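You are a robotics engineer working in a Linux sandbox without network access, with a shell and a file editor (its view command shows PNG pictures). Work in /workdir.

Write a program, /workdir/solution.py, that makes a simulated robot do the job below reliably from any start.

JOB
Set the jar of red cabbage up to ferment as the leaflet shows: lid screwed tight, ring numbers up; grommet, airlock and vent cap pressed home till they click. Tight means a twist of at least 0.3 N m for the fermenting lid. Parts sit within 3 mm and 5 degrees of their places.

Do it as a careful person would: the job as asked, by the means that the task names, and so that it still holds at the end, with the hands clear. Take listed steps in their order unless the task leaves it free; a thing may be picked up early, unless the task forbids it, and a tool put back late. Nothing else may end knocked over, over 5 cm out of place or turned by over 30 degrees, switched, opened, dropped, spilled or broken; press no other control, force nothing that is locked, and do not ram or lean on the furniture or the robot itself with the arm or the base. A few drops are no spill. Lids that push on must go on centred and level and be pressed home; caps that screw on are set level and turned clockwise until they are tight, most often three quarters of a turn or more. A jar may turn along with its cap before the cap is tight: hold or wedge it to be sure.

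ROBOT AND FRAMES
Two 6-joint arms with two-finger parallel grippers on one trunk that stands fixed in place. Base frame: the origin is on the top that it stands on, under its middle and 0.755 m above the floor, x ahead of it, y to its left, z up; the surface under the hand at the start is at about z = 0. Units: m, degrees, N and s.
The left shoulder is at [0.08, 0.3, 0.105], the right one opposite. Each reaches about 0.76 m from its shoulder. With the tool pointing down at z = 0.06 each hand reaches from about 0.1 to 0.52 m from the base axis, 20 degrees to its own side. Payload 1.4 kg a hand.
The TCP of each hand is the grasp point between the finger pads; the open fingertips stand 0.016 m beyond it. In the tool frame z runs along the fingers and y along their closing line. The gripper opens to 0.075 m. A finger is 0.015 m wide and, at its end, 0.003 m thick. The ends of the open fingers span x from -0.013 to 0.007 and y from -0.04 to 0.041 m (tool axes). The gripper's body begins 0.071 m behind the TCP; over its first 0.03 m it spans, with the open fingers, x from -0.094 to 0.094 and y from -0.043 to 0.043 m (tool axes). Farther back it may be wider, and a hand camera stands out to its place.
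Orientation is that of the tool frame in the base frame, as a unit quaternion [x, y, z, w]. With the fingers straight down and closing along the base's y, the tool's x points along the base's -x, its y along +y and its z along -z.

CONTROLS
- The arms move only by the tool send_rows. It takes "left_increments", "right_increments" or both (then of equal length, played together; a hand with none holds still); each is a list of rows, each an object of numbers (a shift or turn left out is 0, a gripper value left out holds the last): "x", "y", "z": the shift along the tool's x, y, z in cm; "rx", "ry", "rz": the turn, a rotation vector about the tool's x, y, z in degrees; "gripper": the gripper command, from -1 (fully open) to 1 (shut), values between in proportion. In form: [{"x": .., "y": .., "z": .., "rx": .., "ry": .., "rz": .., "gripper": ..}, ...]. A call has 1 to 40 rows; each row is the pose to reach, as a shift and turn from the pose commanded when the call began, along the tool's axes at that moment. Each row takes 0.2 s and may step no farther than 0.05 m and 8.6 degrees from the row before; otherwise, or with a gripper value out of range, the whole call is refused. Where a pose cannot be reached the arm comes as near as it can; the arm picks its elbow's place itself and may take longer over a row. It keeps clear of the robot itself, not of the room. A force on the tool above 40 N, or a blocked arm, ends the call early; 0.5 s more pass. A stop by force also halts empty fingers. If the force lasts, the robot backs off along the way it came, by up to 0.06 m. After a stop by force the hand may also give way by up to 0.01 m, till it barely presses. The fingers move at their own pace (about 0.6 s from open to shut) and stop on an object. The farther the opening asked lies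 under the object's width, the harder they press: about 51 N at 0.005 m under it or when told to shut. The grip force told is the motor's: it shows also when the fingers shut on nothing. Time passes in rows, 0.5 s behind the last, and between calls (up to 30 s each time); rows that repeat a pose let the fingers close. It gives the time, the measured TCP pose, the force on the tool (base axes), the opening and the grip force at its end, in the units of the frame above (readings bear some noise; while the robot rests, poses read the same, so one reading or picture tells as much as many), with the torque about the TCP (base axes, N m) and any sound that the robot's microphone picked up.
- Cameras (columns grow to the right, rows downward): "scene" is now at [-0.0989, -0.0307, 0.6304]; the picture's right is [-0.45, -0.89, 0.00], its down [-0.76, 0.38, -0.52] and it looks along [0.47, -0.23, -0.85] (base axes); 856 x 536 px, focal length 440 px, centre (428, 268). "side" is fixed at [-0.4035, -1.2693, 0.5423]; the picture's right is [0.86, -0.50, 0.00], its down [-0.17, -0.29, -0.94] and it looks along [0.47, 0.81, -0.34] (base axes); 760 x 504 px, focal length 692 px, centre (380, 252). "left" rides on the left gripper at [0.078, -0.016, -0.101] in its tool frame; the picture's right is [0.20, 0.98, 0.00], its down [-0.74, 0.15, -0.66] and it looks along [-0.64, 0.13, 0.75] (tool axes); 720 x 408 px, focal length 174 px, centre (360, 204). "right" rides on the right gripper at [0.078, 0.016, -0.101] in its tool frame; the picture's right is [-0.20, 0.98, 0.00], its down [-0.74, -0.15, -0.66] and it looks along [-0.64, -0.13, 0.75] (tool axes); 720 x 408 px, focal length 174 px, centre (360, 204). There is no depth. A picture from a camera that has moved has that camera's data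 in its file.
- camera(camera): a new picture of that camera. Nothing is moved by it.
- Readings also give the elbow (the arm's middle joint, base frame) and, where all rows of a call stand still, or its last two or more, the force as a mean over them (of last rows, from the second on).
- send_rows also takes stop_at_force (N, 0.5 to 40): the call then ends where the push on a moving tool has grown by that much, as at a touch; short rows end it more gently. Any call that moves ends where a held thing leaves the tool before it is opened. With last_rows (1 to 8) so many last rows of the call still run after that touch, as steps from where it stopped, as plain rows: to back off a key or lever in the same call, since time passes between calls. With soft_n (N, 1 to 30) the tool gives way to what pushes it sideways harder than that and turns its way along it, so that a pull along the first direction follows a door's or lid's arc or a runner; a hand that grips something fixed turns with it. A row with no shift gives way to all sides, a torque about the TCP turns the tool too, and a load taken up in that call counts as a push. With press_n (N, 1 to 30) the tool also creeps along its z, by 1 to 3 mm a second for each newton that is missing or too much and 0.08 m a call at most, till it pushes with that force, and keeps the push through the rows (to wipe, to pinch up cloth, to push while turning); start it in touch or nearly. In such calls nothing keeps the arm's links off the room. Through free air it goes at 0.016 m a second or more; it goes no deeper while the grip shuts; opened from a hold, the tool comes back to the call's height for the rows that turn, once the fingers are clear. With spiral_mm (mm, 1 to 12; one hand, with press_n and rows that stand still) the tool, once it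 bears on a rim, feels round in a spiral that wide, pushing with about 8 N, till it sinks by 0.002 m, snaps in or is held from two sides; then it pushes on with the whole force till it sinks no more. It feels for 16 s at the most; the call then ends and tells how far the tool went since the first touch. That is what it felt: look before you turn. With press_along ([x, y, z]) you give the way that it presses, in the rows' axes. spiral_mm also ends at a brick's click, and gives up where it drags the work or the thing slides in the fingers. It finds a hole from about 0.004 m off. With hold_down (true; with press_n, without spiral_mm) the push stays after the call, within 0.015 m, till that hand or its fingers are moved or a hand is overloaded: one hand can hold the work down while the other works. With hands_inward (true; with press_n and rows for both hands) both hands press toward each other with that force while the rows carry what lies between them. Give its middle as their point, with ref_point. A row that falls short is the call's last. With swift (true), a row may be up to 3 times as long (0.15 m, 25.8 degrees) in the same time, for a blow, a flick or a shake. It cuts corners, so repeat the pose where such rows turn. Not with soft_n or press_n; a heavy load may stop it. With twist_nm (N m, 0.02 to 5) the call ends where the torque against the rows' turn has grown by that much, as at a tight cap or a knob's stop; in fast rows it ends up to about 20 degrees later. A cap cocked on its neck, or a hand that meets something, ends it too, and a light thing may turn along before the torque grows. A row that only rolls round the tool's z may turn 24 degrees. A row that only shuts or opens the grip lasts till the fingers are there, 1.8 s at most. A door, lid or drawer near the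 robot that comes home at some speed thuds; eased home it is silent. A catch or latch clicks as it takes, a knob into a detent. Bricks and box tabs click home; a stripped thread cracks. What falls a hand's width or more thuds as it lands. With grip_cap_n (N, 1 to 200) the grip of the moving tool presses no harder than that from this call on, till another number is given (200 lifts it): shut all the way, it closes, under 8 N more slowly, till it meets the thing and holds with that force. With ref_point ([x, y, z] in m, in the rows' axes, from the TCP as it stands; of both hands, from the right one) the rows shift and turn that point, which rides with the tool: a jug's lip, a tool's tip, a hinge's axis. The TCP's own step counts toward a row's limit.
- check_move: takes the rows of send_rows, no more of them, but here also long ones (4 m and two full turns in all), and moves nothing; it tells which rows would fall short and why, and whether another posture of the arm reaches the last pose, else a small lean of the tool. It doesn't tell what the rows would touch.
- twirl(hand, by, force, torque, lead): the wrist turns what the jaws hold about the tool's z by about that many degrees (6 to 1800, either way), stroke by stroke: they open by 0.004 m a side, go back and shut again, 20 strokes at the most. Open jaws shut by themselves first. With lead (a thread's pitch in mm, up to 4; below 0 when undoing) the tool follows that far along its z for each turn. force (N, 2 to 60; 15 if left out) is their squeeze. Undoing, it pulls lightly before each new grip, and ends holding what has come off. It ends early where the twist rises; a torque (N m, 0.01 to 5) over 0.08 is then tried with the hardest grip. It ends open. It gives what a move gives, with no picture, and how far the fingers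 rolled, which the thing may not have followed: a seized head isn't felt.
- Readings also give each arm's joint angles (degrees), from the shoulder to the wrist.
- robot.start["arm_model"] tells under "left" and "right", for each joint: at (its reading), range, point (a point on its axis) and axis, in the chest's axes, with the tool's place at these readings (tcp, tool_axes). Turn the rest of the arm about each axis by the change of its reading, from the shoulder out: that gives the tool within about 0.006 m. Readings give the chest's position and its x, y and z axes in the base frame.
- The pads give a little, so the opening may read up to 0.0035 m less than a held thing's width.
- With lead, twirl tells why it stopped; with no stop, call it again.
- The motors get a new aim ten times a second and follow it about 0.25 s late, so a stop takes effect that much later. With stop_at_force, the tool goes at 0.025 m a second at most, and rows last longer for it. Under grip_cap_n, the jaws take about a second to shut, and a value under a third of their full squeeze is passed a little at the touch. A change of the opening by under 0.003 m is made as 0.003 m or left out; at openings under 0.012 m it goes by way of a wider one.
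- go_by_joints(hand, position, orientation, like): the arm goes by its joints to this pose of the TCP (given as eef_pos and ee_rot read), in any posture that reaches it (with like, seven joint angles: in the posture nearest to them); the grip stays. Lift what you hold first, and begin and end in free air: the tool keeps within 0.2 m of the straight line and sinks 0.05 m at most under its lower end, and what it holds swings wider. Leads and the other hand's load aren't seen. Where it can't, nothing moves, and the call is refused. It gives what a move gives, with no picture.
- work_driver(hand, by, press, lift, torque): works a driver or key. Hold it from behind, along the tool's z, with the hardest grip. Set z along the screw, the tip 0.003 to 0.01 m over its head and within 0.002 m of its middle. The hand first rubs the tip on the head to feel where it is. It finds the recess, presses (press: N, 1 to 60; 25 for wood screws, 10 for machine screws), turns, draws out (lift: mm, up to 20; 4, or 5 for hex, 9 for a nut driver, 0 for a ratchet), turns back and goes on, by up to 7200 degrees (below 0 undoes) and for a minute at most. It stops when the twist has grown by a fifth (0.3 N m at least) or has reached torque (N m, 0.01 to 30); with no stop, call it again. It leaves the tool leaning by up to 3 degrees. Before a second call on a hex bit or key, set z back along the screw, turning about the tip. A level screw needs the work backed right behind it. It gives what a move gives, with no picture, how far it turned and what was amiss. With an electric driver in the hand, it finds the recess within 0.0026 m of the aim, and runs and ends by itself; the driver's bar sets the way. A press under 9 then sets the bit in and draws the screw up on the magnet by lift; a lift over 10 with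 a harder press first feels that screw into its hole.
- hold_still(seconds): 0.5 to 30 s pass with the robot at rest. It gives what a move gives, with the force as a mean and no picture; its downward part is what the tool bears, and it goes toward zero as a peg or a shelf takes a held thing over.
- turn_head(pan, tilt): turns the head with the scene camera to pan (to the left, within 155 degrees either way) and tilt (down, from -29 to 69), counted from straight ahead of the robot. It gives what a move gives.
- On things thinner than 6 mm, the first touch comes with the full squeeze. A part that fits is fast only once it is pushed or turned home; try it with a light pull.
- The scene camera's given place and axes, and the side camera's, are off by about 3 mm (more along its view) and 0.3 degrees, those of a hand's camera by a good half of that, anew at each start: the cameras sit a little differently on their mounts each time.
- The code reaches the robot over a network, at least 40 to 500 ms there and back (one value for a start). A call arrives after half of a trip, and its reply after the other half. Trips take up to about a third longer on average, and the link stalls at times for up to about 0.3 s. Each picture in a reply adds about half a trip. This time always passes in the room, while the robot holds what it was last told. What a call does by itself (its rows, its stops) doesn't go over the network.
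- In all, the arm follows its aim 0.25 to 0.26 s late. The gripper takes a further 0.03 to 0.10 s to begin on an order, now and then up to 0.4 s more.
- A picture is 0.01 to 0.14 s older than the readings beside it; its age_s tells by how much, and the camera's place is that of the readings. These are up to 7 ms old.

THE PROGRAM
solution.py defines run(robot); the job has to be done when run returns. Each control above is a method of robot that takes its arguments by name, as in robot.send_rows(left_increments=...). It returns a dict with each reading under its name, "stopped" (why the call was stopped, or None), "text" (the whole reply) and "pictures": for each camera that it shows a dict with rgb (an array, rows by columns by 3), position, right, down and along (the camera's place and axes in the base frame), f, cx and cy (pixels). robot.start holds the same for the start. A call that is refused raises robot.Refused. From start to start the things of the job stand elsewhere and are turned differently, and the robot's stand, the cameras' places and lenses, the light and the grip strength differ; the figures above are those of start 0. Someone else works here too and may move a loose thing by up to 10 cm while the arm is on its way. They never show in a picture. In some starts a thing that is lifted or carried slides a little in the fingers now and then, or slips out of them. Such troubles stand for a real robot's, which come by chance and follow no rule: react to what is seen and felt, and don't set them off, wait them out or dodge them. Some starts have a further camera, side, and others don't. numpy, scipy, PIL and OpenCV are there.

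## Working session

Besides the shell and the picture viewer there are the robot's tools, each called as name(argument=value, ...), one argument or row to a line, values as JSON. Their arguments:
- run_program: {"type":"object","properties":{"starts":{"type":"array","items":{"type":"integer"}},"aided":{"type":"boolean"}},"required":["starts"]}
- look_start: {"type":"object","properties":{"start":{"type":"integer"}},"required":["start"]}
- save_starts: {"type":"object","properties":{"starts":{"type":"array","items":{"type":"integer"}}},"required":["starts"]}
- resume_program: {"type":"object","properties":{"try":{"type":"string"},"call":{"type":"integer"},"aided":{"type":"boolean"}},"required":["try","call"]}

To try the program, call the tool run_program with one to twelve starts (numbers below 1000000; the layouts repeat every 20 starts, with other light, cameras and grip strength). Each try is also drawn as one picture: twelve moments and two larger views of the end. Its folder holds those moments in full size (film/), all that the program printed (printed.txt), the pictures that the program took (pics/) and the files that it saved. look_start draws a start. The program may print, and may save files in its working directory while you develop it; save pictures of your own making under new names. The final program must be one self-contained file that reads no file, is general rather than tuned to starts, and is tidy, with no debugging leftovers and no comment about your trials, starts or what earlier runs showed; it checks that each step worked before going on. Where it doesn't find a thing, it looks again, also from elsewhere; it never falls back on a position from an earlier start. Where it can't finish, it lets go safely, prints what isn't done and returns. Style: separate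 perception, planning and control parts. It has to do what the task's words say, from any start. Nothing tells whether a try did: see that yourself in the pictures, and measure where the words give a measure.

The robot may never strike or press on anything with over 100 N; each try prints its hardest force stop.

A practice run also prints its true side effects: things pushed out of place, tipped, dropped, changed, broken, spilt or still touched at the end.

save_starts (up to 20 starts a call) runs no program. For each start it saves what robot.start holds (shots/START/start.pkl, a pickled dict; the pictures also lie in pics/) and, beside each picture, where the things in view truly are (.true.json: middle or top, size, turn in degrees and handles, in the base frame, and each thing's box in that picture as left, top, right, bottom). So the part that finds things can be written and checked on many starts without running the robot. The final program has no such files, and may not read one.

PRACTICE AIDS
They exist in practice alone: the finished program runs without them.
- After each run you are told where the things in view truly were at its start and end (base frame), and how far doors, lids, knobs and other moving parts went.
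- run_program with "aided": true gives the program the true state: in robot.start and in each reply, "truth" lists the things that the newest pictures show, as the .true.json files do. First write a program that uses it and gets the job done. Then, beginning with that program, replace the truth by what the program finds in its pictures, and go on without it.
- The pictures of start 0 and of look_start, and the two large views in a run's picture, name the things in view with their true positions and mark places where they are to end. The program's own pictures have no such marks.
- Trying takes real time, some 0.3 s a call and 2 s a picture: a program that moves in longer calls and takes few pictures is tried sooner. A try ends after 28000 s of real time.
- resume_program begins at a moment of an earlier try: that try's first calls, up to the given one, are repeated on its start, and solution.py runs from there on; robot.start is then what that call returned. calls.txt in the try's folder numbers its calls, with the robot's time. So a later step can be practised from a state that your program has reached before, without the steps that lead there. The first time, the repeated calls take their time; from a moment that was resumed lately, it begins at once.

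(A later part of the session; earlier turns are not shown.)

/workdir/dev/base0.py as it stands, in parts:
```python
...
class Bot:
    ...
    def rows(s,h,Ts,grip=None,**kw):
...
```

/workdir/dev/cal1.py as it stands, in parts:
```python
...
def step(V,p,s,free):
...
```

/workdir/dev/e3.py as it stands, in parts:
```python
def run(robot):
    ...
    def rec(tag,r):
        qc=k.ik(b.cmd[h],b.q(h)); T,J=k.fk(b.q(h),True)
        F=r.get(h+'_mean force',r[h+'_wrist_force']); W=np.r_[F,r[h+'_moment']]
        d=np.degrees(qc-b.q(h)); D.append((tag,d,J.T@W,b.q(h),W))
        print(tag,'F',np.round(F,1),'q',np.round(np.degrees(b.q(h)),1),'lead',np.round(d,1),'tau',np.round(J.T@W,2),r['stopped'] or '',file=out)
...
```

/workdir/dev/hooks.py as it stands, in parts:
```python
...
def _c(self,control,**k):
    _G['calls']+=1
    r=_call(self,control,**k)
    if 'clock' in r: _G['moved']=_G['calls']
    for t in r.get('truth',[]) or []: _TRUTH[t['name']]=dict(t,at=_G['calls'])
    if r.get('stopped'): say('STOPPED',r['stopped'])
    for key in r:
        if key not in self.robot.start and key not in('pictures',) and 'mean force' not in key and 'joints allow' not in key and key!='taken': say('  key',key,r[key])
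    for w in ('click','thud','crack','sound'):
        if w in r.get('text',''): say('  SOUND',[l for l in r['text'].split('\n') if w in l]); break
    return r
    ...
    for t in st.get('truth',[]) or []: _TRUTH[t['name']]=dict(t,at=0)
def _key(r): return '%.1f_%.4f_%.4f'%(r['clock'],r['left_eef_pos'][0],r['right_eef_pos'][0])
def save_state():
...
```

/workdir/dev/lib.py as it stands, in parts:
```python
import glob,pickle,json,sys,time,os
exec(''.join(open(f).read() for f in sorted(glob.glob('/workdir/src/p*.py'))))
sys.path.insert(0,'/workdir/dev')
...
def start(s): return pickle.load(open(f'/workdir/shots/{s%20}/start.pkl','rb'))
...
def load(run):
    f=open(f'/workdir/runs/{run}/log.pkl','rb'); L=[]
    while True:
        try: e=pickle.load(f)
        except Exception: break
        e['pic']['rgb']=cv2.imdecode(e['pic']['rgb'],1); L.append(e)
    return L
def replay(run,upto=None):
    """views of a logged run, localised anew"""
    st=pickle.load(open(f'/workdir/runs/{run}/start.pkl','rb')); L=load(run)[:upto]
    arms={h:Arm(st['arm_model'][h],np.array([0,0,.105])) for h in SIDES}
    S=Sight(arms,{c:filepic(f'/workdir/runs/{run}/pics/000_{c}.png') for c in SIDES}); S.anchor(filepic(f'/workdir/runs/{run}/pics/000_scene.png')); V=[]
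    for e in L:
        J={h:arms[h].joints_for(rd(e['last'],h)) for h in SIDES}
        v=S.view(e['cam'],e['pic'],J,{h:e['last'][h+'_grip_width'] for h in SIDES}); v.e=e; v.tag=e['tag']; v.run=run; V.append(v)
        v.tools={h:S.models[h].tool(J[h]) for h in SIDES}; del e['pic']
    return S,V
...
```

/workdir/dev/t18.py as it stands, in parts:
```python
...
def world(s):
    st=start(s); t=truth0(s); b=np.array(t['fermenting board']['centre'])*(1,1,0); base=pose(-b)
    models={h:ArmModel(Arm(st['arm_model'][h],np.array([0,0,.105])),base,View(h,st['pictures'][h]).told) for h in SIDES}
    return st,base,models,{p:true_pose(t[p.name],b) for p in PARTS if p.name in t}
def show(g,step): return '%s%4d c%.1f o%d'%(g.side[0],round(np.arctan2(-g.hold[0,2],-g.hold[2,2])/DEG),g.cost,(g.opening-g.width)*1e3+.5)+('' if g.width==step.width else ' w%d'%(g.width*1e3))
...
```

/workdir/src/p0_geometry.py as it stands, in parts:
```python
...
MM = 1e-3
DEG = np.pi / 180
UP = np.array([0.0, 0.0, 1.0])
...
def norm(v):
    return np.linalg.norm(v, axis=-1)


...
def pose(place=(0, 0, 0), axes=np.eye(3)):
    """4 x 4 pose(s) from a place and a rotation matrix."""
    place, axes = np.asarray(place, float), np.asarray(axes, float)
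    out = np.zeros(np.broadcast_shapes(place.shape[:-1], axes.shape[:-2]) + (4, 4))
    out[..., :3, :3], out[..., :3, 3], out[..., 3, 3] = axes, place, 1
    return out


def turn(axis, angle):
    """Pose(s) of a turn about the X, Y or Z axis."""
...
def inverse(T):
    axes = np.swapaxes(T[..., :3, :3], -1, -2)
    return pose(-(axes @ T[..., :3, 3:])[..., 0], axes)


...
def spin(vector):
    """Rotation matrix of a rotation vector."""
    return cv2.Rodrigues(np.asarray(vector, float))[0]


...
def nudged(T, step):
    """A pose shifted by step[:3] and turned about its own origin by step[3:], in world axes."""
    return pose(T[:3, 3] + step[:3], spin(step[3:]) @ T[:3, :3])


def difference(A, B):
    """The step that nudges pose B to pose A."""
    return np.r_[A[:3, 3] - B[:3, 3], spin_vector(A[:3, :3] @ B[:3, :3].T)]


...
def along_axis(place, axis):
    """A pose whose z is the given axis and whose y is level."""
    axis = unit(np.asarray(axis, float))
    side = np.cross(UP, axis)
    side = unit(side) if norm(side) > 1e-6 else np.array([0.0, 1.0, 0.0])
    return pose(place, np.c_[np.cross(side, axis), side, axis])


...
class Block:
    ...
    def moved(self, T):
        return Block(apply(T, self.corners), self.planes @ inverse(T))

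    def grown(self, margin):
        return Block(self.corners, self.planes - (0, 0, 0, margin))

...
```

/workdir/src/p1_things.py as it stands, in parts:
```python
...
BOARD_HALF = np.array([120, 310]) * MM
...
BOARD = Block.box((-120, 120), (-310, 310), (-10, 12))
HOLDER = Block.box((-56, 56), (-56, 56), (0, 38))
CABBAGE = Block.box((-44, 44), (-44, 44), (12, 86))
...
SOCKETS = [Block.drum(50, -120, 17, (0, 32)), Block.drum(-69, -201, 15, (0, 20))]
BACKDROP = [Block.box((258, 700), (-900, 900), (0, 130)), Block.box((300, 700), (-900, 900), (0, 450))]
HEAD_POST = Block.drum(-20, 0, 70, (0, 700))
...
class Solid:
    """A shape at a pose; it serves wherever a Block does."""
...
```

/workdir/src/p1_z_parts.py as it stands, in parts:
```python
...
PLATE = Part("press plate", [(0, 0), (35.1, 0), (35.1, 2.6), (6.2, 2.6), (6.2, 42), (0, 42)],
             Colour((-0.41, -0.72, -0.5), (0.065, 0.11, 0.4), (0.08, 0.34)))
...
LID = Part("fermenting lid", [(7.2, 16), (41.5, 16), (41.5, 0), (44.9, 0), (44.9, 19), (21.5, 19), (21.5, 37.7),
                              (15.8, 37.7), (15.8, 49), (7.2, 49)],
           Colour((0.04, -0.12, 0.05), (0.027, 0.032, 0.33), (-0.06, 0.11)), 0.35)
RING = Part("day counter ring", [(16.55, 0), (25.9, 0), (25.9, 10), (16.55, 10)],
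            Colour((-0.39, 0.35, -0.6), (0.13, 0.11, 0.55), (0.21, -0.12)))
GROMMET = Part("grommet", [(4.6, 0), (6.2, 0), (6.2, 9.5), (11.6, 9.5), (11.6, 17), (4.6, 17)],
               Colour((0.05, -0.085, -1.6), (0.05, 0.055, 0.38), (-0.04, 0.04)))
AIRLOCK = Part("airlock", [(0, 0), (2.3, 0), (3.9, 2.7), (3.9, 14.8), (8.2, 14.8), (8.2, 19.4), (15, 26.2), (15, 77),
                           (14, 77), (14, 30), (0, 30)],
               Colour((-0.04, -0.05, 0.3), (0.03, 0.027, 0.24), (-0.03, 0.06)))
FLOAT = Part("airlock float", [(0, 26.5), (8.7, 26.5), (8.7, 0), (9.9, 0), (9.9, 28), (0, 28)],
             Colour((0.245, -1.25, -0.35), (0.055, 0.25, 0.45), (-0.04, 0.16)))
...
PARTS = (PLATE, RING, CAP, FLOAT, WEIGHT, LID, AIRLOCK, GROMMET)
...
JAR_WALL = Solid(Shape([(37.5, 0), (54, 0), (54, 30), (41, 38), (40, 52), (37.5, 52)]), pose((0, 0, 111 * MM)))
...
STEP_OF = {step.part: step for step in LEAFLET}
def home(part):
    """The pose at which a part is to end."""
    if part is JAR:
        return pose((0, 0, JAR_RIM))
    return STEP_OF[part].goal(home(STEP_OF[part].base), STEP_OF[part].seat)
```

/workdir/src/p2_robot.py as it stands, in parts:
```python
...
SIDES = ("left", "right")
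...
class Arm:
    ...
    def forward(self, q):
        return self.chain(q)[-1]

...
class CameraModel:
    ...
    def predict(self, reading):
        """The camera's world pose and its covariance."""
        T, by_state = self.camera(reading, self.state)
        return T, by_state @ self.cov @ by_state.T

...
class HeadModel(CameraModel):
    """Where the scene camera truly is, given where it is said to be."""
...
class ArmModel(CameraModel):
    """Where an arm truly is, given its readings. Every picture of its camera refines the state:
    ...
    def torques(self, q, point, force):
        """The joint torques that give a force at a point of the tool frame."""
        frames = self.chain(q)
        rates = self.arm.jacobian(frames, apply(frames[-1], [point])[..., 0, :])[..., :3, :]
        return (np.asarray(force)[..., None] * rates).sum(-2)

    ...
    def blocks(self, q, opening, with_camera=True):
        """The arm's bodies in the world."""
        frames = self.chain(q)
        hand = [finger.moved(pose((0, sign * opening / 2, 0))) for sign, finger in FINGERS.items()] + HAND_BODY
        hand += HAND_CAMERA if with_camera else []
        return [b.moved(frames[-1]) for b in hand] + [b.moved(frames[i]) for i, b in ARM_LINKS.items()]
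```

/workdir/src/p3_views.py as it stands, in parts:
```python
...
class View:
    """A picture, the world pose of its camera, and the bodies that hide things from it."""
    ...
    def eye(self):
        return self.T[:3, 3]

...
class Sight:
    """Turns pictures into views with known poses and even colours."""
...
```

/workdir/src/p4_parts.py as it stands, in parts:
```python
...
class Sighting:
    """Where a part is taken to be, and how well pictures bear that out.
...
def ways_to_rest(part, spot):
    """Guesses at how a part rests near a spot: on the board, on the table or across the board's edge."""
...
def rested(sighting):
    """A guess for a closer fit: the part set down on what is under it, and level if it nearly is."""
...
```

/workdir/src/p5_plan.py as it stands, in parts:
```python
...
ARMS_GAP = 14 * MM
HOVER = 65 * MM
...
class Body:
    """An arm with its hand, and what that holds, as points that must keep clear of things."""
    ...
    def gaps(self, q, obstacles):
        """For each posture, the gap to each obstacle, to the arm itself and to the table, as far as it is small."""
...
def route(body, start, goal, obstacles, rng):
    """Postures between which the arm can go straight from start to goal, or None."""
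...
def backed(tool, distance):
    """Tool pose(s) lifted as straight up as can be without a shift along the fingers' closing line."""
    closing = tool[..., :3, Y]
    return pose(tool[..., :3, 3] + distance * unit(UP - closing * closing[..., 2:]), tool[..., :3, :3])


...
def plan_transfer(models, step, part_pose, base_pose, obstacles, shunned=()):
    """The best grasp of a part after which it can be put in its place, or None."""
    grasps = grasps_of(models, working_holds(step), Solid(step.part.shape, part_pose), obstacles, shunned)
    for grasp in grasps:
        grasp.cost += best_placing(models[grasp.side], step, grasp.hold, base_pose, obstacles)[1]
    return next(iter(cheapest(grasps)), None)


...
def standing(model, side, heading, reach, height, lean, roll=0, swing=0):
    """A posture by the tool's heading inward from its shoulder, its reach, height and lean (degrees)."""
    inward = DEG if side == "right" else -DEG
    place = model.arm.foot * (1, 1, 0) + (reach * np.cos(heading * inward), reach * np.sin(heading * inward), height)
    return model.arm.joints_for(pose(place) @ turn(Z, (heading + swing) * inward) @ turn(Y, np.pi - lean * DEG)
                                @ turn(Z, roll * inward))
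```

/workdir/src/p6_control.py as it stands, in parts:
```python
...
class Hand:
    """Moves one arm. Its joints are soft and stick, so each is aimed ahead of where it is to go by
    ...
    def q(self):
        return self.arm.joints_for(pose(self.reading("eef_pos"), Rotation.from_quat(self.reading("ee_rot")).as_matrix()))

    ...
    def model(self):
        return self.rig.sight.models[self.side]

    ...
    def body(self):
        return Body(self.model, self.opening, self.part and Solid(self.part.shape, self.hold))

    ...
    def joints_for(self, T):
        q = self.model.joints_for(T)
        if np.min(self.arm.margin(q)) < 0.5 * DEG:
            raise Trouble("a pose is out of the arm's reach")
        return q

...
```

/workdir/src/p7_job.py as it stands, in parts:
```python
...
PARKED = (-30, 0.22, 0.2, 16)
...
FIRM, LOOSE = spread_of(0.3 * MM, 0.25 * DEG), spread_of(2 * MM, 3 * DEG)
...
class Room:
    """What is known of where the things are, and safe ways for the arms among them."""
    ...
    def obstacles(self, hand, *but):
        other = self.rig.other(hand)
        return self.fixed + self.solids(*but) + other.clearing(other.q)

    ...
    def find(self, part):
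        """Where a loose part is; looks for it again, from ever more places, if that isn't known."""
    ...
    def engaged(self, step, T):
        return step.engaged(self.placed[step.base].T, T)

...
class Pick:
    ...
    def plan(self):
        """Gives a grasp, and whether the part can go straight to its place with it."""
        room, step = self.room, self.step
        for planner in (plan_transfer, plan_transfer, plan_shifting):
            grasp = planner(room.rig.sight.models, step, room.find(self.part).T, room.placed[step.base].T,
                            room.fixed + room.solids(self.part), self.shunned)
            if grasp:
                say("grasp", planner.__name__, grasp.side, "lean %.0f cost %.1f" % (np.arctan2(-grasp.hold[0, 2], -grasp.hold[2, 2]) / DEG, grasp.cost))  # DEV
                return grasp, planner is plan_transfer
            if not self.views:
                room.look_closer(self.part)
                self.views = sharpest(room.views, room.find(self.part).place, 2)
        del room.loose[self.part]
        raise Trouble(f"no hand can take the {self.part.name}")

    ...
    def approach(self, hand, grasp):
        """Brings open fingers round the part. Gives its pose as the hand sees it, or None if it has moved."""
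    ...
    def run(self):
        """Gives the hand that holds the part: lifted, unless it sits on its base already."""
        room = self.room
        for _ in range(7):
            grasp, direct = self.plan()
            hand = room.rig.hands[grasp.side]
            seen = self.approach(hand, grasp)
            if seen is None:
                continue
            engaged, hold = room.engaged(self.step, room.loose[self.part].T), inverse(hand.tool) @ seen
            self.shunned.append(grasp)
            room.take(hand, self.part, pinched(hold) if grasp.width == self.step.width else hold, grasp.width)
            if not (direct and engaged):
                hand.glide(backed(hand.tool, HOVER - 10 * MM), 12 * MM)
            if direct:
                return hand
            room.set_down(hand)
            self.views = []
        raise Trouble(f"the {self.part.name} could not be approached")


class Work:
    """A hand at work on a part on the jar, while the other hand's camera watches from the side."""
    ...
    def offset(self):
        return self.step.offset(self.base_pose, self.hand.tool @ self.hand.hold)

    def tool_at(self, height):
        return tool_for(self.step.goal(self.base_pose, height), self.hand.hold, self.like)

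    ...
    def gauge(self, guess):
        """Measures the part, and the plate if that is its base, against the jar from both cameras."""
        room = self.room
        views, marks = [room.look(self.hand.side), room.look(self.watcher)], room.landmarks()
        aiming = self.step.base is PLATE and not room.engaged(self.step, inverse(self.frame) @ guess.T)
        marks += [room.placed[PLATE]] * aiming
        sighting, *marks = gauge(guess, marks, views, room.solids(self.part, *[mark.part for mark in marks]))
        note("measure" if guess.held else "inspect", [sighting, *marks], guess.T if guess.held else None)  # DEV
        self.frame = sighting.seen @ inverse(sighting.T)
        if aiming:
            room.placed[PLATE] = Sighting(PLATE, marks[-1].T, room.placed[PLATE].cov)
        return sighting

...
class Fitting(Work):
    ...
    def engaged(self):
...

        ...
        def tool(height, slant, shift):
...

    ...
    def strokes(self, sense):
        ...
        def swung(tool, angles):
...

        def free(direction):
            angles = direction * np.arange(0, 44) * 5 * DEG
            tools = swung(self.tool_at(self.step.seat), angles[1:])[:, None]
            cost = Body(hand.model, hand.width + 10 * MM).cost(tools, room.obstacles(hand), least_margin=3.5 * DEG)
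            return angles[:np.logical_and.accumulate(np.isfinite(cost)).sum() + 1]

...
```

run_program(
  starts=[41,45,46,48,51,52],
  aided=true,
)

```text
start 41: the program crashed; ended at 67 s after 36 calls; force stops 0; side effects: kraut plate is still touched; picture: runs/024_start41/film.png
truly, at the start (base frame, m): press plate middle [0.199, 0.048, 0.033], turned -81.0 degrees; stoneware weight middle [0.404, 0.101, 0.028], turned 124.0 degrees; day counter ring middle [0.297, -0.27, 0.017], turned 18.0 degrees; airlock float middle [0.201, -0.288, 0.026], turned 96.0 degrees; fermenting lid middle [0.232, 0.204, 0.037], turned 37.0 degrees; grommet middle [0.286, -0.198, 0.021], turned -130.0 degrees; airlock middle [0.4, -0.219, 0.028], turned -162.0 degrees; vent cap middle [0.214, -0.349, 0.018], turned 71.0 degrees; jar of red cabbage middle [0.3, -0.07, 0.075], turned -90.0 degrees; fermenting board middle [0.3, -0.07, 0.019], turned -90.0 degrees; candlestick middle [0.693, 0.319, 0.07], turned -79.0 degrees; dinner candle middle [0.693, 0.32, 0.238], turned 105.0 degrees; candlestick middle [0.678, 0.48, 0.07], turned -92.0 degrees; dinner candle middle [0.678, 0.482, 0.238], turned 93.0 degrees; leaflet middle [0.665, 0.0, 0.133], turned -90.0 degrees; serving turntable middle [0.644, -0.636, 0.022], turned to -0.0 degrees (shut 0.0, open 360.0)
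truly, at the end (base frame, m): press plate middle [0.298, -0.068, 0.185], turned -106.0 degrees; stoneware weight middle [0.404, 0.101, 0.028], turned 124.0 degrees; day counter ring middle [0.297, -0.27, 0.017], turned 18.0 degrees; airlock float middle [0.201, -0.288, 0.026], turned 96.0 degrees; fermenting lid middle [0.232, 0.204, 0.037], turned 37.0 degrees; grommet middle [0.286, -0.198, 0.021], turned -130.0 degrees; airlock middle [0.402, -0.223, 0.028], turned -68.0 degrees; vent cap middle [0.214, -0.349, 0.018], turned 71.0 degrees; jar of red cabbage middle [0.3, -0.07, 0.075], turned -90.0 degrees; fermenting board middle [0.3, -0.07, 0.019], turned -90.0 degrees; leaflet middle [0.665, 0.0, 0.133], turned -90.0 degrees
truly, parts that move: serving turntable turns from 0 (shut) to 360 (open) degrees: -0 at the start, -0 to -0 on the way, -0 at the end
Traceback (most recent call last):
  File "solution.py", line 2484, in run
    Task(room, to_do[0]).run()
    ~~~~~~~~~~~~~~~~~~~~~~~~^^
  File "solution.py", line 2455, in run
    return self.attempt(number)
           ~~~~~~~~~~~~^^^^^^^^
  File "solution.py", line 2435, in attempt
    work.run(self)
    ~~~~~~~~^^^^^^
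  File "solution.py", line 2391, in run
    self.carry()
    ~~~~~~~~~~^^
  File "solution.py", line 2245, in carry
    self.measure()
    ~~~~~~~~~~~~^^
  File "solution.py", line 2227, in measure
    held = self.gauge(Sighting(self.part, hand.tool @ pinched(hand.hold), cov, held=True))
  File "solution.py", line 2127, in gauge
    marks += [room.placed[PLATE]] * aiming
              ~~~~~~~~~~~^^^^^^^
KeyError: <<run_path>.Part object at 0x7fe277c64590>

start 45: the program crashed; ended at 71 s after 37 calls; force stops 0; side effects: kraut plate is still touched; picture: runs/024_start45/film.png
truly, at the start (base frame, m): press plate middle [0.196, 0.001, 0.033], turned -179.0 degrees; stoneware weight middle [0.386, 0.029, 0.028], turned -73.0 degrees; day counter ring middle [0.394, -0.088, 0.017], turned 97.0 degrees; airlock float middle [0.436, -0.2, 0.014], turned 12.0 degrees; fermenting lid middle [0.255, 0.192, 0.037], turned -103.0 degrees; grommet middle [0.161, -0.135, 0.009], turned -174.0 degrees; airlock middle [0.327, -0.25, 0.028], turned 39.0 degrees; vent cap middle [0.266, -0.298, 0.018], turned 178.0 degrees; jar of red cabbage middle [0.3, -0.07, 0.075], turned -90.0 degrees; fermenting board middle [0.3, -0.07, 0.019], turned -90.0 degrees; candlestick middle [0.675, 0.345, 0.07], turned -96.0 degrees; dinner candle middle [0.675, 0.346, 0.238], turned 88.0 degrees; candlestick middle [0.691, 0.472, 0.07], turned -82.0 degrees; dinner candle middle [0.69, 0.474, 0.238], turned 102.0 degrees; leaflet middle [0.665, 0.0, 0.133], turned -90.0 degrees; serving turntable middle [0.653, -0.59, 0.022], turned to -0.0 degrees (shut 0.0, open 360.0)
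truly, at the end (base frame, m): press plate middle [0.299, -0.07, 0.184], turned 176.0 degrees; stoneware weight middle [0.386, 0.029, 0.028], turned -73.0 degrees; day counter ring middle [0.394, -0.088, 0.017], turned 97.0 degrees; airlock float middle [0.436, -0.2, 0.014], turned 12.0 degrees; fermenting lid middle [0.255, 0.192, 0.037], turned -103.0 degrees; grommet middle [0.161, -0.135, 0.009], turned -174.0 degrees; airlock middle [0.325, -0.248, 0.028], turned 126.0 degrees; vent cap middle [0.266, -0.298, 0.018], turned 178.0 degrees; jar of red cabbage middle [0.3, -0.07, 0.075], turned -90.0 degrees; fermenting board middle [0.3, -0.07, 0.019], turned -90.0 degrees; leaflet middle [0.665, 0.0, 0.133], turned -90.0 degrees
truly, parts that move: serving turntable turns from 0 (shut) to 360 (open) degrees: -0 at the start, -0 to -0 on the way, -0 at the end
Traceback (most recent call last):
  File "solution.py", line 2484, in run
    Task(room, to_do[0]).run()
    ~~~~~~~~~~~~~~~~~~~~~~~~^^
  File "solution.py", line 2455, in run
    return self.attempt(number)
           ~~~~~~~~~~~~^^^^^^^^
  File "solution.py", line 2435, in attempt
    work.run(self)
    ~~~~~~~~^^^^^^
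  File "solution.py", line 2391, in run
    self.carry()
    ~~~~~~~~~~^^
  File "solution.py", line 2245, in carry
    self.measure()
    ~~~~~~~~~~~~^^
  File "solution.py", line 2227, in measure
    held = self.gauge(Sighting(self.part, hand.tool @ pinched(hand.hold), cov, held=True))
  File "solution.py", line 2127, in gauge
    marks += [room.placed[PLATE]] * aiming
              ~~~~~~~~~~~^^^^^^^
KeyError: <<run_path>.Part object at 0x7ff5a8d70590>

start 46: the program crashed; ended at 86 s after 41 calls; force stops 0; side effects: kraut plate is still touched; picture: runs/024_start46/film.png
truly, at the start (base frame, m): press plate middle [0.133, 0.166, 0.033], turned 6.0 degrees; stoneware weight middle [0.39, 0.106, 0.023], turned 62.0 degrees; day counter ring middle [0.159, -0.265, 0.017], turned -23.0 degrees; airlock float middle [0.225, -0.231, 0.026], turned 130.0 degrees; fermenting lid middle [0.263, 0.305, 0.034], turned 54.0 degrees; grommet middle [0.384, -0.107, 0.011], turned 106.0 degrees; airlock middle [0.253, -0.124, 0.028], turned 120.0 degrees; vent cap middle [0.323, -0.283, 0.018], turned -134.0 degrees; candlestick middle [0.617, 0.379, 0.07], turned -106.0 degrees; dinner candle middle [0.617, 0.38, 0.238], turned 78.0 degrees; jar of red cabbage middle [0.25, -0.02, 0.075], turned -90.0 degrees; leaflet middle [0.615, 0.05, 0.133], turned -90.0 degrees; fermenting board middle [0.25, -0.02, 0.019], turned -90.0 degrees; dinner candle middle [0.629, 0.52, 0.238], turned 81.0 degrees; candlestick middle [0.629, 0.519, 0.07], turned -103.0 degrees; serving turntable middle [0.585, -0.609, 0.022], turned to -0.0 degrees (shut 0.0, open 360.0)
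truly, at the end (base frame, m): press plate middle [0.251, -0.018, 0.184], turned -9.0 degrees; stoneware weight middle [0.39, 0.106, 0.023], turned 62.0 degrees; day counter ring middle [0.159, -0.265, 0.017], turned -23.0 degrees; airlock float middle [0.225, -0.231, 0.026], turned 130.0 degrees; fermenting lid middle [0.263, 0.305, 0.034], turned 54.0 degrees; grommet middle [0.384, -0.107, 0.011], turned 106.0 degrees; airlock middle [0.255, -0.122, 0.028], turned 42.0 degrees; vent cap middle [0.323, -0.283, 0.018], turned -134.0 degrees; jar of red cabbage middle [0.25, -0.02, 0.075], turned -90.0 degrees; fermenting board middle [0.25, -0.02, 0.019], turned -90.0 degrees; leaflet middle [0.615, 0.05, 0.133], turned -90.0 degrees
truly, parts that move: serving turntable turns from 0 (shut) to 360 (open) degrees: -0 at the start, -0 to -0 on the way, -0 at the end
Traceback (most recent call last):
  File "solution.py", line 2484, in run
    Task(room, to_do[0]).run()
    ~~~~~~~~~~~~~~~~~~~~~~~~^^
  File "solution.py", line 2455, in run
    return self.attempt(number)
           ~~~~~~~~~~~~^^^^^^^^
  File "solution.py", line 2435, in attempt
    work.run(self)
    ~~~~~~~~^^^^^^
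  File "solution.py", line 2391, in run
    self.carry()
    ~~~~~~~~~~^^
  File "solution.py", line 2245, in carry
    self.measure()
    ~~~~~~~~~~~~^^
  File "solution.py", line 2227, in measure
    held = self.gauge(Sighting(self.part, hand.tool @ pinched(hand.hold), cov, held=True))
  File "solution.py", line 2127, in gauge
    marks += [room.placed[PLATE]] * aiming
              ~~~~~~~~~~~^^^^^^^
KeyError: <<run_path>.Part object at 0x7f4a86fc0590>

start 48: the program crashed; ended at 64 s after 33 calls; force stops 0; side effects: kraut plate is still touched; picture: runs/024_start48/film.png
truly, at the start (base frame, m): press plate middle [0.172, 0.162, 0.031], turned -137.0 degrees; stoneware weight middle [0.436, 0.004, 0.024], turned 69.0 degrees; day counter ring middle [0.304, -0.181, 0.017], turned 87.0 degrees; airlock float middle [0.236, -0.297, 0.026], turned -118.0 degrees; fermenting lid middle [0.295, 0.222, 0.037], turned -167.0 degrees; grommet middle [0.38, -0.135, 0.021], turned -121.0 degrees; airlock middle [0.254, 0.03, 0.028], turned 161.0 degrees; vent cap middle [0.381, -0.368, 0.018], turned 59.0 degrees; jar of red cabbage middle [0.3, -0.07, 0.075], turned -90.0 degrees; fermenting board middle [0.3, -0.07, 0.019], turned -90.0 degrees; candlestick middle [0.691, 0.287, 0.07], turned -75.0 degrees; dinner candle middle [0.69, 0.288, 0.238], turned 110.0 degrees; candlestick middle [0.663, 0.463, 0.07], turned -95.0 degrees; dinner candle middle [0.663, 0.464, 0.238], turned 90.0 degrees; leaflet middle [0.665, 0.0, 0.133], turned -90.0 degrees; serving turntable middle [0.662, -0.591, 0.022], turned to -0.0 degrees (shut 0.0, open 360.0)
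truly, at the end (base frame, m): press plate middle [0.298, -0.066, 0.187], turned -74.0 degrees; stoneware weight middle [0.436, 0.004, 0.024], turned 69.0 degrees; day counter ring middle [0.304, -0.181, 0.017], turned 87.0 degrees; airlock float middle [0.236, -0.297, 0.026], turned -118.0 degrees; fermenting lid middle [0.295, 0.222, 0.037], turned -167.0 degrees; grommet middle [0.38, -0.135, 0.021], turned -121.0 degrees; airlock middle [0.254, 0.033, 0.028], turned 77.0 degrees; vent cap middle [0.381, -0.368, 0.018], turned 59.0 degrees; jar of red cabbage middle [0.3, -0.07, 0.075], turned -90.0 degrees; fermenting board middle [0.3, -0.07, 0.019], turned -90.0 degrees; leaflet middle [0.665, 0.0, 0.133], turned -90.0 degrees
truly, parts that move: serving turntable turns from 0 (shut) to 360 (open) degrees: -0 at the start, -0 to -0 on the way, -0 at the end
Traceback (most recent call last):
  File "solution.py", line 2484, in run
    Task(room, to_do[0]).run()
    ~~~~~~~~~~~~~~~~~~~~~~~~^^
  File "solution.py", line 2455, in run
    return self.attempt(number)
           ~~~~~~~~~~~~^^^^^^^^
  File "solution.py", line 2435, in attempt
    work.run(self)
    ~~~~~~~~^^^^^^
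  File "solution.py", line 2391, in run
    self.carry()
    ~~~~~~~~~~^^
  File "solution.py", line 2245, in carry
    self.measure()
    ~~~~~~~~~~~~^^
  File "solution.py", line 2227, in measure
    held = self.gauge(Sighting(self.part, hand.tool @ pinched(hand.hold), cov, held=True))
  File "solution.py", line 2127, in gauge
    marks += [room.placed[PLATE]] * aiming
              ~~~~~~~~~~~^^^^^^^
KeyError: <<run_path>.Part object at 0x7f2fc41ec590>

start 51: the program crashed; ended at 74 s after 37 calls; force stops 0; side effects: kraut plate is still touched; picture: runs/024_start51/film.png
truly, at the start (base frame, m): press plate middle [0.15, 0.141, 0.033], turned -177.0 degrees; stoneware weight middle [0.385, 0.067, 0.024], turned 161.0 degrees; day counter ring middle [0.376, -0.2, 0.015], turned 75.0 degrees; airlock float middle [0.148, -0.365, 0.026], turned -86.0 degrees; fermenting lid middle [0.25, 0.175, 0.037], turned -90.0 degrees; grommet middle [0.306, -0.242, 0.021], turned -66.0 degrees; airlock middle [0.329, -0.474, 0.016], turned 117.0 degrees; vent cap middle [0.387, -0.324, 0.012], turned -20.0 degrees; candlestick middle [0.596, 0.314, 0.07], turned -115.0 degrees; dinner candle middle [0.597, 0.315, 0.238], turned 70.0 degrees; jar of red cabbage middle [0.25, -0.07, 0.075], turned -90.0 degrees; fermenting board middle [0.25, -0.07, 0.019], turned -90.0 degrees; candlestick middle [0.647, 0.462, 0.07], turned -95.0 degrees; dinner candle middle [0.647, 0.464, 0.238], turned 89.0 degrees; leaflet middle [0.615, 0.0, 0.133], turned -90.0 degrees; serving turntable middle [0.602, -0.625, 0.022], turned to -0.0 degrees (shut 0.0, open 360.0)
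truly, at the end (base frame, m): press plate middle [0.249, -0.071, 0.185], turned 149.0 degrees; stoneware weight middle [0.385, 0.067, 0.024], turned 161.0 degrees; day counter ring middle [0.376, -0.2, 0.015], turned 75.0 degrees; airlock float middle [0.148, -0.365, 0.026], turned -86.0 degrees; fermenting lid middle [0.25, 0.175, 0.037], turned -90.0 degrees; grommet middle [0.306, -0.242, 0.021], turned -66.0 degrees; airlock middle [0.329, -0.474, 0.016], turned 117.0 degrees; vent cap middle [0.387, -0.324, 0.012], turned -20.0 degrees; jar of red cabbage middle [0.25, -0.07, 0.075], turned -90.0 degrees; fermenting board middle [0.25, -0.07, 0.019], turned -90.0 degrees; leaflet middle [0.615, 0.0, 0.133], turned -90.0 degrees; enamel juice cup middle [0.045, 0.08, -0.306], turned -90.0 degrees; cider making board middle [0.13, -0.085, -0.3], turned -90.0 degrees
truly, parts that move: serving turntable turns from 0 (shut) to 360 (open) degrees: -0 at the start, -0 to -0 on the way, -0 at the end
Traceback (most recent call last):
  File "solution.py", line 2484, in run
    Task(room, to_do[0]).run()
    ~~~~~~~~~~~~~~~~~~~~~~~~^^
  File "solution.py", line 2455, in run
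    return self.attempt(number)
           ~~~~~~~~~~~~^^^^^^^^
  File "solution.py", line 2435, in attempt
    work.run(self)
    ~~~~~~~~^^^^^^
  File "solution.py", line 2391, in run
    self.carry()
    ~~~~~~~~~~^^
  File "solution.py", line 2245, in carry
    self.measure()
    ~~~~~~~~~~~~^^
  File "solution.py", line 2227, in measure
    held = self.gauge(Sighting(self.part, hand.tool @ pinched(hand.hold), cov, held=True))
  File "solution.py", line 2127, in gauge
    marks += [room.placed[PLATE]] * aiming
              ~~~~~~~~~~~^^^^^^^
KeyError: <<run_path>.Part object at 0x7fec86064590>

start 52: the program crashed; ended at 79 s after 41 calls; force stops 0; side effects: kraut plate is still touched; picture: runs/024_start52/film.png
truly, at the start (base frame, m): press plate middle [0.197, 0.197, 0.033], turned 156.0 degrees; stoneware weight middle [0.418, 0.204, 0.028], turned 61.0 degrees; day counter ring middle [0.213, -0.152, 0.017], turned -95.0 degrees; airlock float middle [0.155, -0.031, 0.01], turned -73.0 degrees; fermenting lid middle [0.253, 0.336, 0.037], turned 95.0 degrees; grommet middle [0.164, 0.077, 0.009], turned 10.0 degrees; airlock middle [0.394, -0.089, 0.028], turned -17.0 degrees; vent cap middle [0.37, -0.172, 0.018], turned 103.0 degrees; jar of red cabbage middle [0.3, 0.13, 0.075], turned -90.0 degrees; fermenting board middle [0.3, 0.13, 0.019], turned -90.0 degrees; serving turntable middle [0.632, -0.371, 0.022], turned to -0.0 degrees (shut 0.0, open 360.0); salt shaker middle [0.593, -0.474, 0.06], turned -98.0 degrees; leaflet middle [0.665, 0.2, 0.133], turned -90.0 degrees; pepper shaker middle [0.644, -0.48, 0.06], turned -98.0 degrees; candlestick middle [0.648, 0.489, 0.07], turned -83.0 degrees; dinner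 candle middle [0.648, 0.49, 0.238], turned 102.0 degrees
truly, at the end (base frame, m): press plate middle [0.292, 0.119, 0.188], turned 171.0 degrees; stoneware weight middle [0.418, 0.204, 0.028], turned 61.0 degrees; day counter ring middle [0.213, -0.152, 0.017], turned -95.0 degrees; airlock float middle [0.155, -0.031, 0.01], turned -73.0 degrees; fermenting lid middle [0.253, 0.336, 0.037], turned 95.0 degrees; grommet middle [0.164, 0.077, 0.009], turned 10.0 degrees; airlock middle [0.393, -0.091, 0.028], turned -107.0 degrees; vent cap middle [0.37, -0.172, 0.018], turned 103.0 degrees; jar of red cabbage middle [0.3, 0.13, 0.075], turned -90.0 degrees; fermenting board middle [0.3, 0.13, 0.019], turned -90.0 degrees; leaflet middle [0.665, 0.2, 0.133], turned -90.0 degrees
truly, parts that move: serving turntable turns from 0 (shut) to 360 (open) degrees: -0 at the start, -0 to -0 on the way, -0 at the end
Traceback (most recent call last):
  File "solution.py", line 2484, in run
    Task(room, to_do[0]).run()
    ~~~~~~~~~~~~~~~~~~~~~~~~^^
  File "solution.py", line 2455, in run
    return self.attempt(number)
           ~~~~~~~~~~~~^^^^^^^^
  File "solution.py", line 2435, in attempt
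    work.run(self)
    ~~~~~~~~^^^^^^
  File "solution.py", line 2391, in run
    self.carry()
    ~~~~~~~~~~^^
  File "solution.py", line 2245, in carry
    self.measure()
    ~~~~~~~~~~~~^^
  File "solution.py", line 2227, in measure
    held = self.gauge(Sighting(self.part, hand.tool @ pinched(hand.hold), cov, held=True))
  File "solution.py", line 2127, in gauge
    marks += [room.placed[PLATE]] * aiming
              ~~~~~~~~~~~^^^^^^^
KeyError: <<run_path>.Part object at 0x7f3b2bf1c590>
```

```bash
cd /workdir && python3 - <<'E'
def sub(f,a,b):
    s=open(f).read(); assert s.count(a)==1,(f,a); open(f,'w').write(s.replace(a,b))
sub('src/p7_job.py','''        marks += [room.placed[PLATE]] * aiming
''','''        if aiming:
            marks.append(room.placed[PLATE])
''')
s=open('dev/hooks.py').read()
s+='''_run=run
def run(robot):
    try: _run(robot)
    except Exception as e:
        import traceback; say(traceback.format_exc()); print('CRASH',repr(e)[:80])
'''
open('dev/hooks.py','w').write(s)
E
cat > dev/mock.py <<'E'
"""dry run of the job's logic: python3 dev/mock.py layout fault_rate seed [v]"""
import sys,glob,pickle,json,time
exec(''.join(open(f).read() for f in sorted(glob.glob('/workdir/src/p*.py'))))
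np.set_printoptions(linewidth=200,precision=1,suppress=True)
L,RATE,SEED=int(sys.argv[1]),float(sys.argv[2]),int(sys.argv[3]); V=len(sys.argv)>4; rng=np.random.default_rng(SEED)
def say(*a):
    if V or str(a[0]).startswith(('TROUBLE','FAULT','==','  setting','  LOST')): print(*a,flush=True)
note=begin=lambda *a:None
tell=lambda s:np.round(s.place/MM); truly=lambda p:str(np.round(W[p][:3,3]/MM)); in_tool=lambda a,b:''
def mark(step): say('==',step.part.name,'calls',R.n); R.step=step
def finish(): print('END calls',R.n,[np.round(norm((W[p]-home(p))[:3,3])/MM,1) for p in STEP_OF],'turn %.0f'%(R.turn/DEG),'snapped',len(R.snapped),'min gap %.0f'%(R.gap/MM))
st=pickle.load(open(f'/workdir/shots/{L}/start.pkl','rb'))
t={t['name']:t for c in('side','left','right','scene') for f in glob.glob(f'/workdir/shots/{L}/pics/000_{c}.true.json') for t in json.load(open(f))['things']}
b=np.array(t['fermenting board']['centre'])*(1,1,0)
def true_pose(t):
    c=np.array(t['centre'])-b; tilt=t['tilt']*DEG
    if tilt>1: return along_axis(c,np.r_[-np.sin(tilt)*np.array([np.cos(t['yaw']*DEG),np.sin(t['yaw']*DEG)]),np.cos(tilt)])
    be=np.abs(c[:2])-BOARD_HALF; return along_axis(c,UP*np.cos(tilt)+np.eye(3)[be.argmax()]*np.sign(c)*np.sin(tilt))
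W={p:true_pose(t[p.name]) for p in PARTS}
FRICTION=FRICTION*1e-3; _ST=STIFFNESS
def fault(k): return rng.uniform()<RATE*k
def scatter(p):
    for _ in range(99):
        spot=np.r_[rng.uniform(-100,100),rng.uniform(-290,290),0]*MM
        if norm(spot)>.12 and all(norm((W[o][:3,3]-spot)[:2])>.07 for o in W if o is not p): break
    g=ways_to_rest(p,spot); W[p]=g[rng.integers(len(g))].T
class Robot:
    class Refused(Exception): pass
    def __init__(s):
        s.start=st; s.r={k:v for k,v in st.items() if k!='pictures'}; s.n=0; s.held={}; s.turn=0; s.snapped=set(); s.gap=1; s.step=None
        s.cmd={h:pose(st[h+'_eef_pos'],Rotation.from_quat(st[h+'_ee_rot']).as_matrix()) for h in SIDES}
    def put(s,h,T):
        s.r=dict(s.r,**{h+'_eef_pos':T[:3,3].copy(),h+'_ee_rot':Rotation.from_matrix(T[:3,:3]).as_quat()},stopped=None,heard=None); s.n+=1
    def camera(s,camera): s.n+=1; return {'pictures':{camera:st['pictures'][camera]}}
    def turn_head(s,**k): return s.r
    def go_by_joints(s,hand,position,orientation):
        s.cmd[hand]=pose(position,Rotation.from_quat(orientation).as_matrix()); s.put(hand,s.cmd[hand]); return s.r
    def send_rows(s,grip_cap_n=None,**k):
        (key,rows),=k.items(); h=key.split('_')[0]; hand=RIG.hands[h]; last=np.eye(4); assert 0<len(rows)<=40
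        for r in rows:
            T=pose(np.array([r['x'],r['y'],r['z']])/100,spin(np.array([r['rx'],r['ry'],r['rz']])*DEG)); d=difference(T,last); last=T
            assert np.isfinite(T).all()
            if norm(d[:3])>.05 or norm(d[3:])>8.6*DEG: print('REFUSED',norm(d[:3]),norm(d[3:])/DEG); raise s.Refused('step')
        before=hand.tool; T=s.cmd[h]=s.cmd[h]@last; s.put(h,T); RIG.readings=s.r; g=rows[-1].get('gripper'); p=s.step and s.step.part
        if h in s.held:
            if g is None and fault(.01) and not s.step.engaged(home(s.step.base),W[p]): say('FAULT slide'); s.held[h]=s.held[h]@turn(Y,rng.normal()*10*DEG)@pose((0,0,-2*MM))
            W[p]=hand.tool@s.held[h]; o=s.step.offset(home(s.step.base),W[p])
            if norm(o[:2])<.012:
                floor=s.step.seat+(np.clip(1-s.turn/(520*DEG),0,1)*6*MM if p is LID else 0) if not fault(.1) or s.step.engaged(home(s.step.base),before@s.held[h]) else s.step.entry
                if o[2]<floor: s.put(h,pose(UP*(floor-o[2]))@T); RIG.readings=s.r; W[p]=hand.tool@s.held[h]
                if p is LID and o[2]<-.004: s.turn-=difference(hand.tool,before)[5]; s.r[h+'_moment']=np.array([0,0,.13+max(0,s.turn-520*DEG)*2.5]); s.r[h+'_wrist_force']=np.zeros(3)
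            elif g is None and fault(.03): say('FAULT slip'); del s.held[h]; scatter(p); s.r.update({'stopped':'left the tool',h+'_grip_width':0.0})
        if g is not None:
            w=(1-g)/2*.075
            if g<1: s.held.pop(h,None); 
            if g<1 and p is FLOAT and s.step.engaged(home(AIRLOCK),W[p]): W[p]=home(p)
            if g==1 and h in s.held: w=s.r[h+'_grip_width']
            elif g==1 and p and norm(W[p][:3,3]-hand.tool[:3,3])<.06 and not fault(.05):
                w=round((s.r[h+'_grip_width']-WIDTH[0])*0+WIDTH[0],4); s.held[h]=inverse(hand.tool)@W[p]
            s.r[h+'_grip_width']=w
        elif fault(.003): say('FAULT stop'); s.r['stopped']='force'; s.cmd[h]=hand.arm.forward(hand.q)
        if hand.load.any() and getattr(s,'force',0)>18 and p not in s.snapped and not fault(.2): s.snapped.add(p); s.r['heard']='snap'
        if ROOM: s.gap=min(s.gap,hand.body.gaps(hand.q,[o for o in ROOM.obstacles(hand,p,s.step and s.step.base) if o is not BOARD and o is not JAR_WALL and o is not CABBAGE])[0,:-1].min())
        return s.r
R=Robot(); ROOM=None; WIDTH=[0]
_take=Room.take
def take(self,hand,part,hold,width): WIDTH[0]=width; return _take(self,hand,part,hold,width)
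Room.take=take
_push=Work.push
def push(self,f): R.force=f; _push(self,f); R.force=0
Work.push=push
_follow=Hand.follow
def follow(self,*a,**k):
    global STIFFNESS
    STIFFNESS=_ST*1e6
    try: _follow(self,*a,**k)
    finally: STIFFNESS=_ST
Hand.follow=follow
_press=Hand.press
def press(self,q,point,force): self.follow(q[None],self.model.torques(q,point,force))
Hand.press=press
def anchor(self,picture):
    self.base=pose(-b); self.models={h:ArmModel(self.arms[h],self.base,self.lenses[h].told) for h in SIDES}; self.models['scene']=HeadModel(self.base); return True
Sight.anchor=anchor
_ri=Room.__init__
def ri(self,rig):
    global RIG,ROOM; _ri(self,rig); RIG,ROOM=rig,self
Room.__init__=ri
def view(self,name,picture,joints,openings,things=()):
    v=View(name,picture); v.T,v.cov=self.models[name].predict(v.told if name=='scene' else joints[name]); v.fit=1; return v
Sight.view=view
def seen(p,q=.8,noise=.4):
    s=Sighting(p,nudged(W[p],rng.normal(size=6)*np.repeat([noise*MM,noise*DEG],3)),LOOSE); s.match=s.sharp=q; s.shown=2; return s
def search(part,views,*a,**k): return None if fault(.2) else seen(part)
def look_over(known,view,earlier,others):
    if fault(.1) and W[known.part][2,3]<.06: say('FAULT moved'); scatter(known.part)
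    return seen(known.part,.8 if norm(W[known.part][:3,3]-known.place)<.01 else .1)
def gauge(guess,marks,views,others): return [seen(guess.part,.8 if norm(W[guess.part][:3,3]-guess.place)<.015 and not fault(.03) else .1)]+[seen(PLATE) if m.part is PLATE else m for m in marks]
exec(open('/workdir/dev/mock_more.py').read())
t0=time.time(); run(R); print('%.0f s'%(time.time()-t0))
E
touch dev/mock_more.py; (python3 dev/mock.py 1 0 0 > /tmp/a.txt 2>&1 & python3 dev/mock.py 5 1 1 > /tmp/b.txt 2>&1; wait); tail -30 /tmp/a.txt; tail -50 /tmp/b.txt
```

```text
== press plate calls 20
== stoneware weight calls 62
== fermenting lid calls 99
TROUBLE a pose is out of the arm's reach [  0.  -0. 150.]
TROUBLE a pose is out of the arm's reach [ -1.  -0. 149.]
== day counter ring calls 324
== grommet calls 357
== airlock calls 407
== airlock float calls 447
TROUBLE the left arm finds no free way [ -99. -218.   26.]
TROUBLE the left arm finds no free way [ -99. -218.   26.]
TROUBLE the left arm finds no free way [ -99. -218.   26.]
== vent cap calls 487
END calls 540 [np.float64(0.4), np.float64(0.4), np.float64(0.8), np.float64(0.0), np.float64(0.5), np.float64(0.4), np.float64(0.0), np.float64(0.6)] turn 540 snapped 3 min gap 3
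45 s
== press plate calls 20
== stoneware weight calls 70
TROUBLE the stoneware weight is not seen in the hand [ -0.   0. 111.]
== fermenting lid calls 131
FAULT moved
TROUBLE the fingers did not close on the fermenting lid [ -0.   0. 150.]
TROUBLE a pose is out of the arm's reach [ -1.   0. 150.]
== day counter ring calls 335
  setting down at [-40. 200.  17.] [-0. -0.  1.] cost 5.0
TROUBLE no hand can take the day counter ring [-39. 200.  15.]
TROUBLE the day counter ring is nowhere to be seen [-39. 200.  15.]
TROUBLE no hand can take the day counter ring [-39. 200.  15.]
TROUBLE no hand can take the day counter ring [-39. 200.  15.]
TROUBLE no hand can take the day counter ring [-39. 200.  15.]
TROUBLE no hand can take the day counter ring [-39. 200.  15.]
TROUBLE no hand can take the day counter ring [-39. 200.  15.]
Not done: day counter ring, grommet, airlock, airlock float, vent cap (no hand can take the day counter ring)
END calls 529 [np.float64(0.2), np.float64(0.1), np.float64(1.2), np.float64(252.7), np.float64(223.0), np.float64(252.5), np.float64(273.1), np.float64(319.3)] turn 534 snapped 0 min gap 3
49 s
```

```bash
cd /workdir && python3 - <<'E'
def sub(f,a,b):
    s=open(f).read(); assert s.count(a)==1,(f,a); open(f,'w').write(s.replace(a,b))
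f='src/p7_job.py'
sub(f,'''            tools = swung(self.tool_at(self.step.seat), angles[1:])[:, None]
''','''            tools = np.stack([swung(self.tool_at(h), angles[1:]) for h in (self.step.seat, self.offset[Z])], 1)
''')
sub(f,'''step, room.find(self.part).T, room.placed[step.base].T,''','''step, rested(room.find(self.part)).T, room.placed[step.base].T,''')
sub(f,'''            seen = self.approach(hand, grasp)
            if seen is None:
                continue
''','''            self.shunned.append(grasp)
            seen = self.approach(hand, grasp)
            if seen is None:
                self.shunned.pop()
                continue
''')
sub(f,'''            self.shunned.append(grasp)
            room.take(''','''            room.take(''')
sub('dev/mock.py',"            if g<1: s.held.pop(h,None); \n","            if g<1 and s.held.pop(h,None) is not None and W[p][2,3]<.06: W[p]=rested(Sighting(p,W[p],LOOSE)).T\n")
sub('dev/mock.py',"[np.round(norm((W[p]-home(p))[:3,3])/MM,1) for p in STEP_OF]","np.array([norm((W[p]-home(p))[:3,3])/MM for p in STEP_OF])")
E
cat > dev/t23.py <<'E'
from t18 import *
st,base,models,loose=world(1); step=STEP_OF[FLOAT]; T=loose[FLOAT]
obs=[BOARD,HOLDER,CABBAGE,JAR_WALL,*SOCKETS,*BACKDROP,HEAD_POST.moved(base)]+[Solid(p.shape,home(p)) for p in (LID,RING,GROMMET,AIRLOCK)]
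g=plan_transfer(models,step,T,home(AIRLOCK),obs); print(show(g,step))
m=models['left']; r=models['right']; other=[b.grown(ARMS_GAP) for b in r.blocks(standing(r,'right',*PARKED),.075)]
q=m.joints_for(backed(g.tool,HOVER)); body=Body(m,g.opening)
print(q/DEG,standing(m,'left',*PARKED)/DEG); print(body.gaps(q,obs+other)/MM)
for k in range(3): t=time.time(); n=route(body,standing(m,'left',*PARKED),q,obs+other,np.random.default_rng(k)); print(None if n is None else n/DEG,time.time()-t)
E
python3 dev/t23.py
```

```text
l  44 c2.8 o18
[-76.484 -43.26   36.169  51.87    0.328  -1.744] [  30.012 -103.714   84.816   92.889   -0.003    0.01 ]
[[30.    30.    30.    30.    30.    30.    30.    30.    25.017 30.    30.    30.    30.    30.    30.    30.    30.    16.432 30.    15.516  4.309 30.    30.    30.    30.   ]]
None 3.2761406898498535
None 3.4171388149261475
None 4.024035930633545
```

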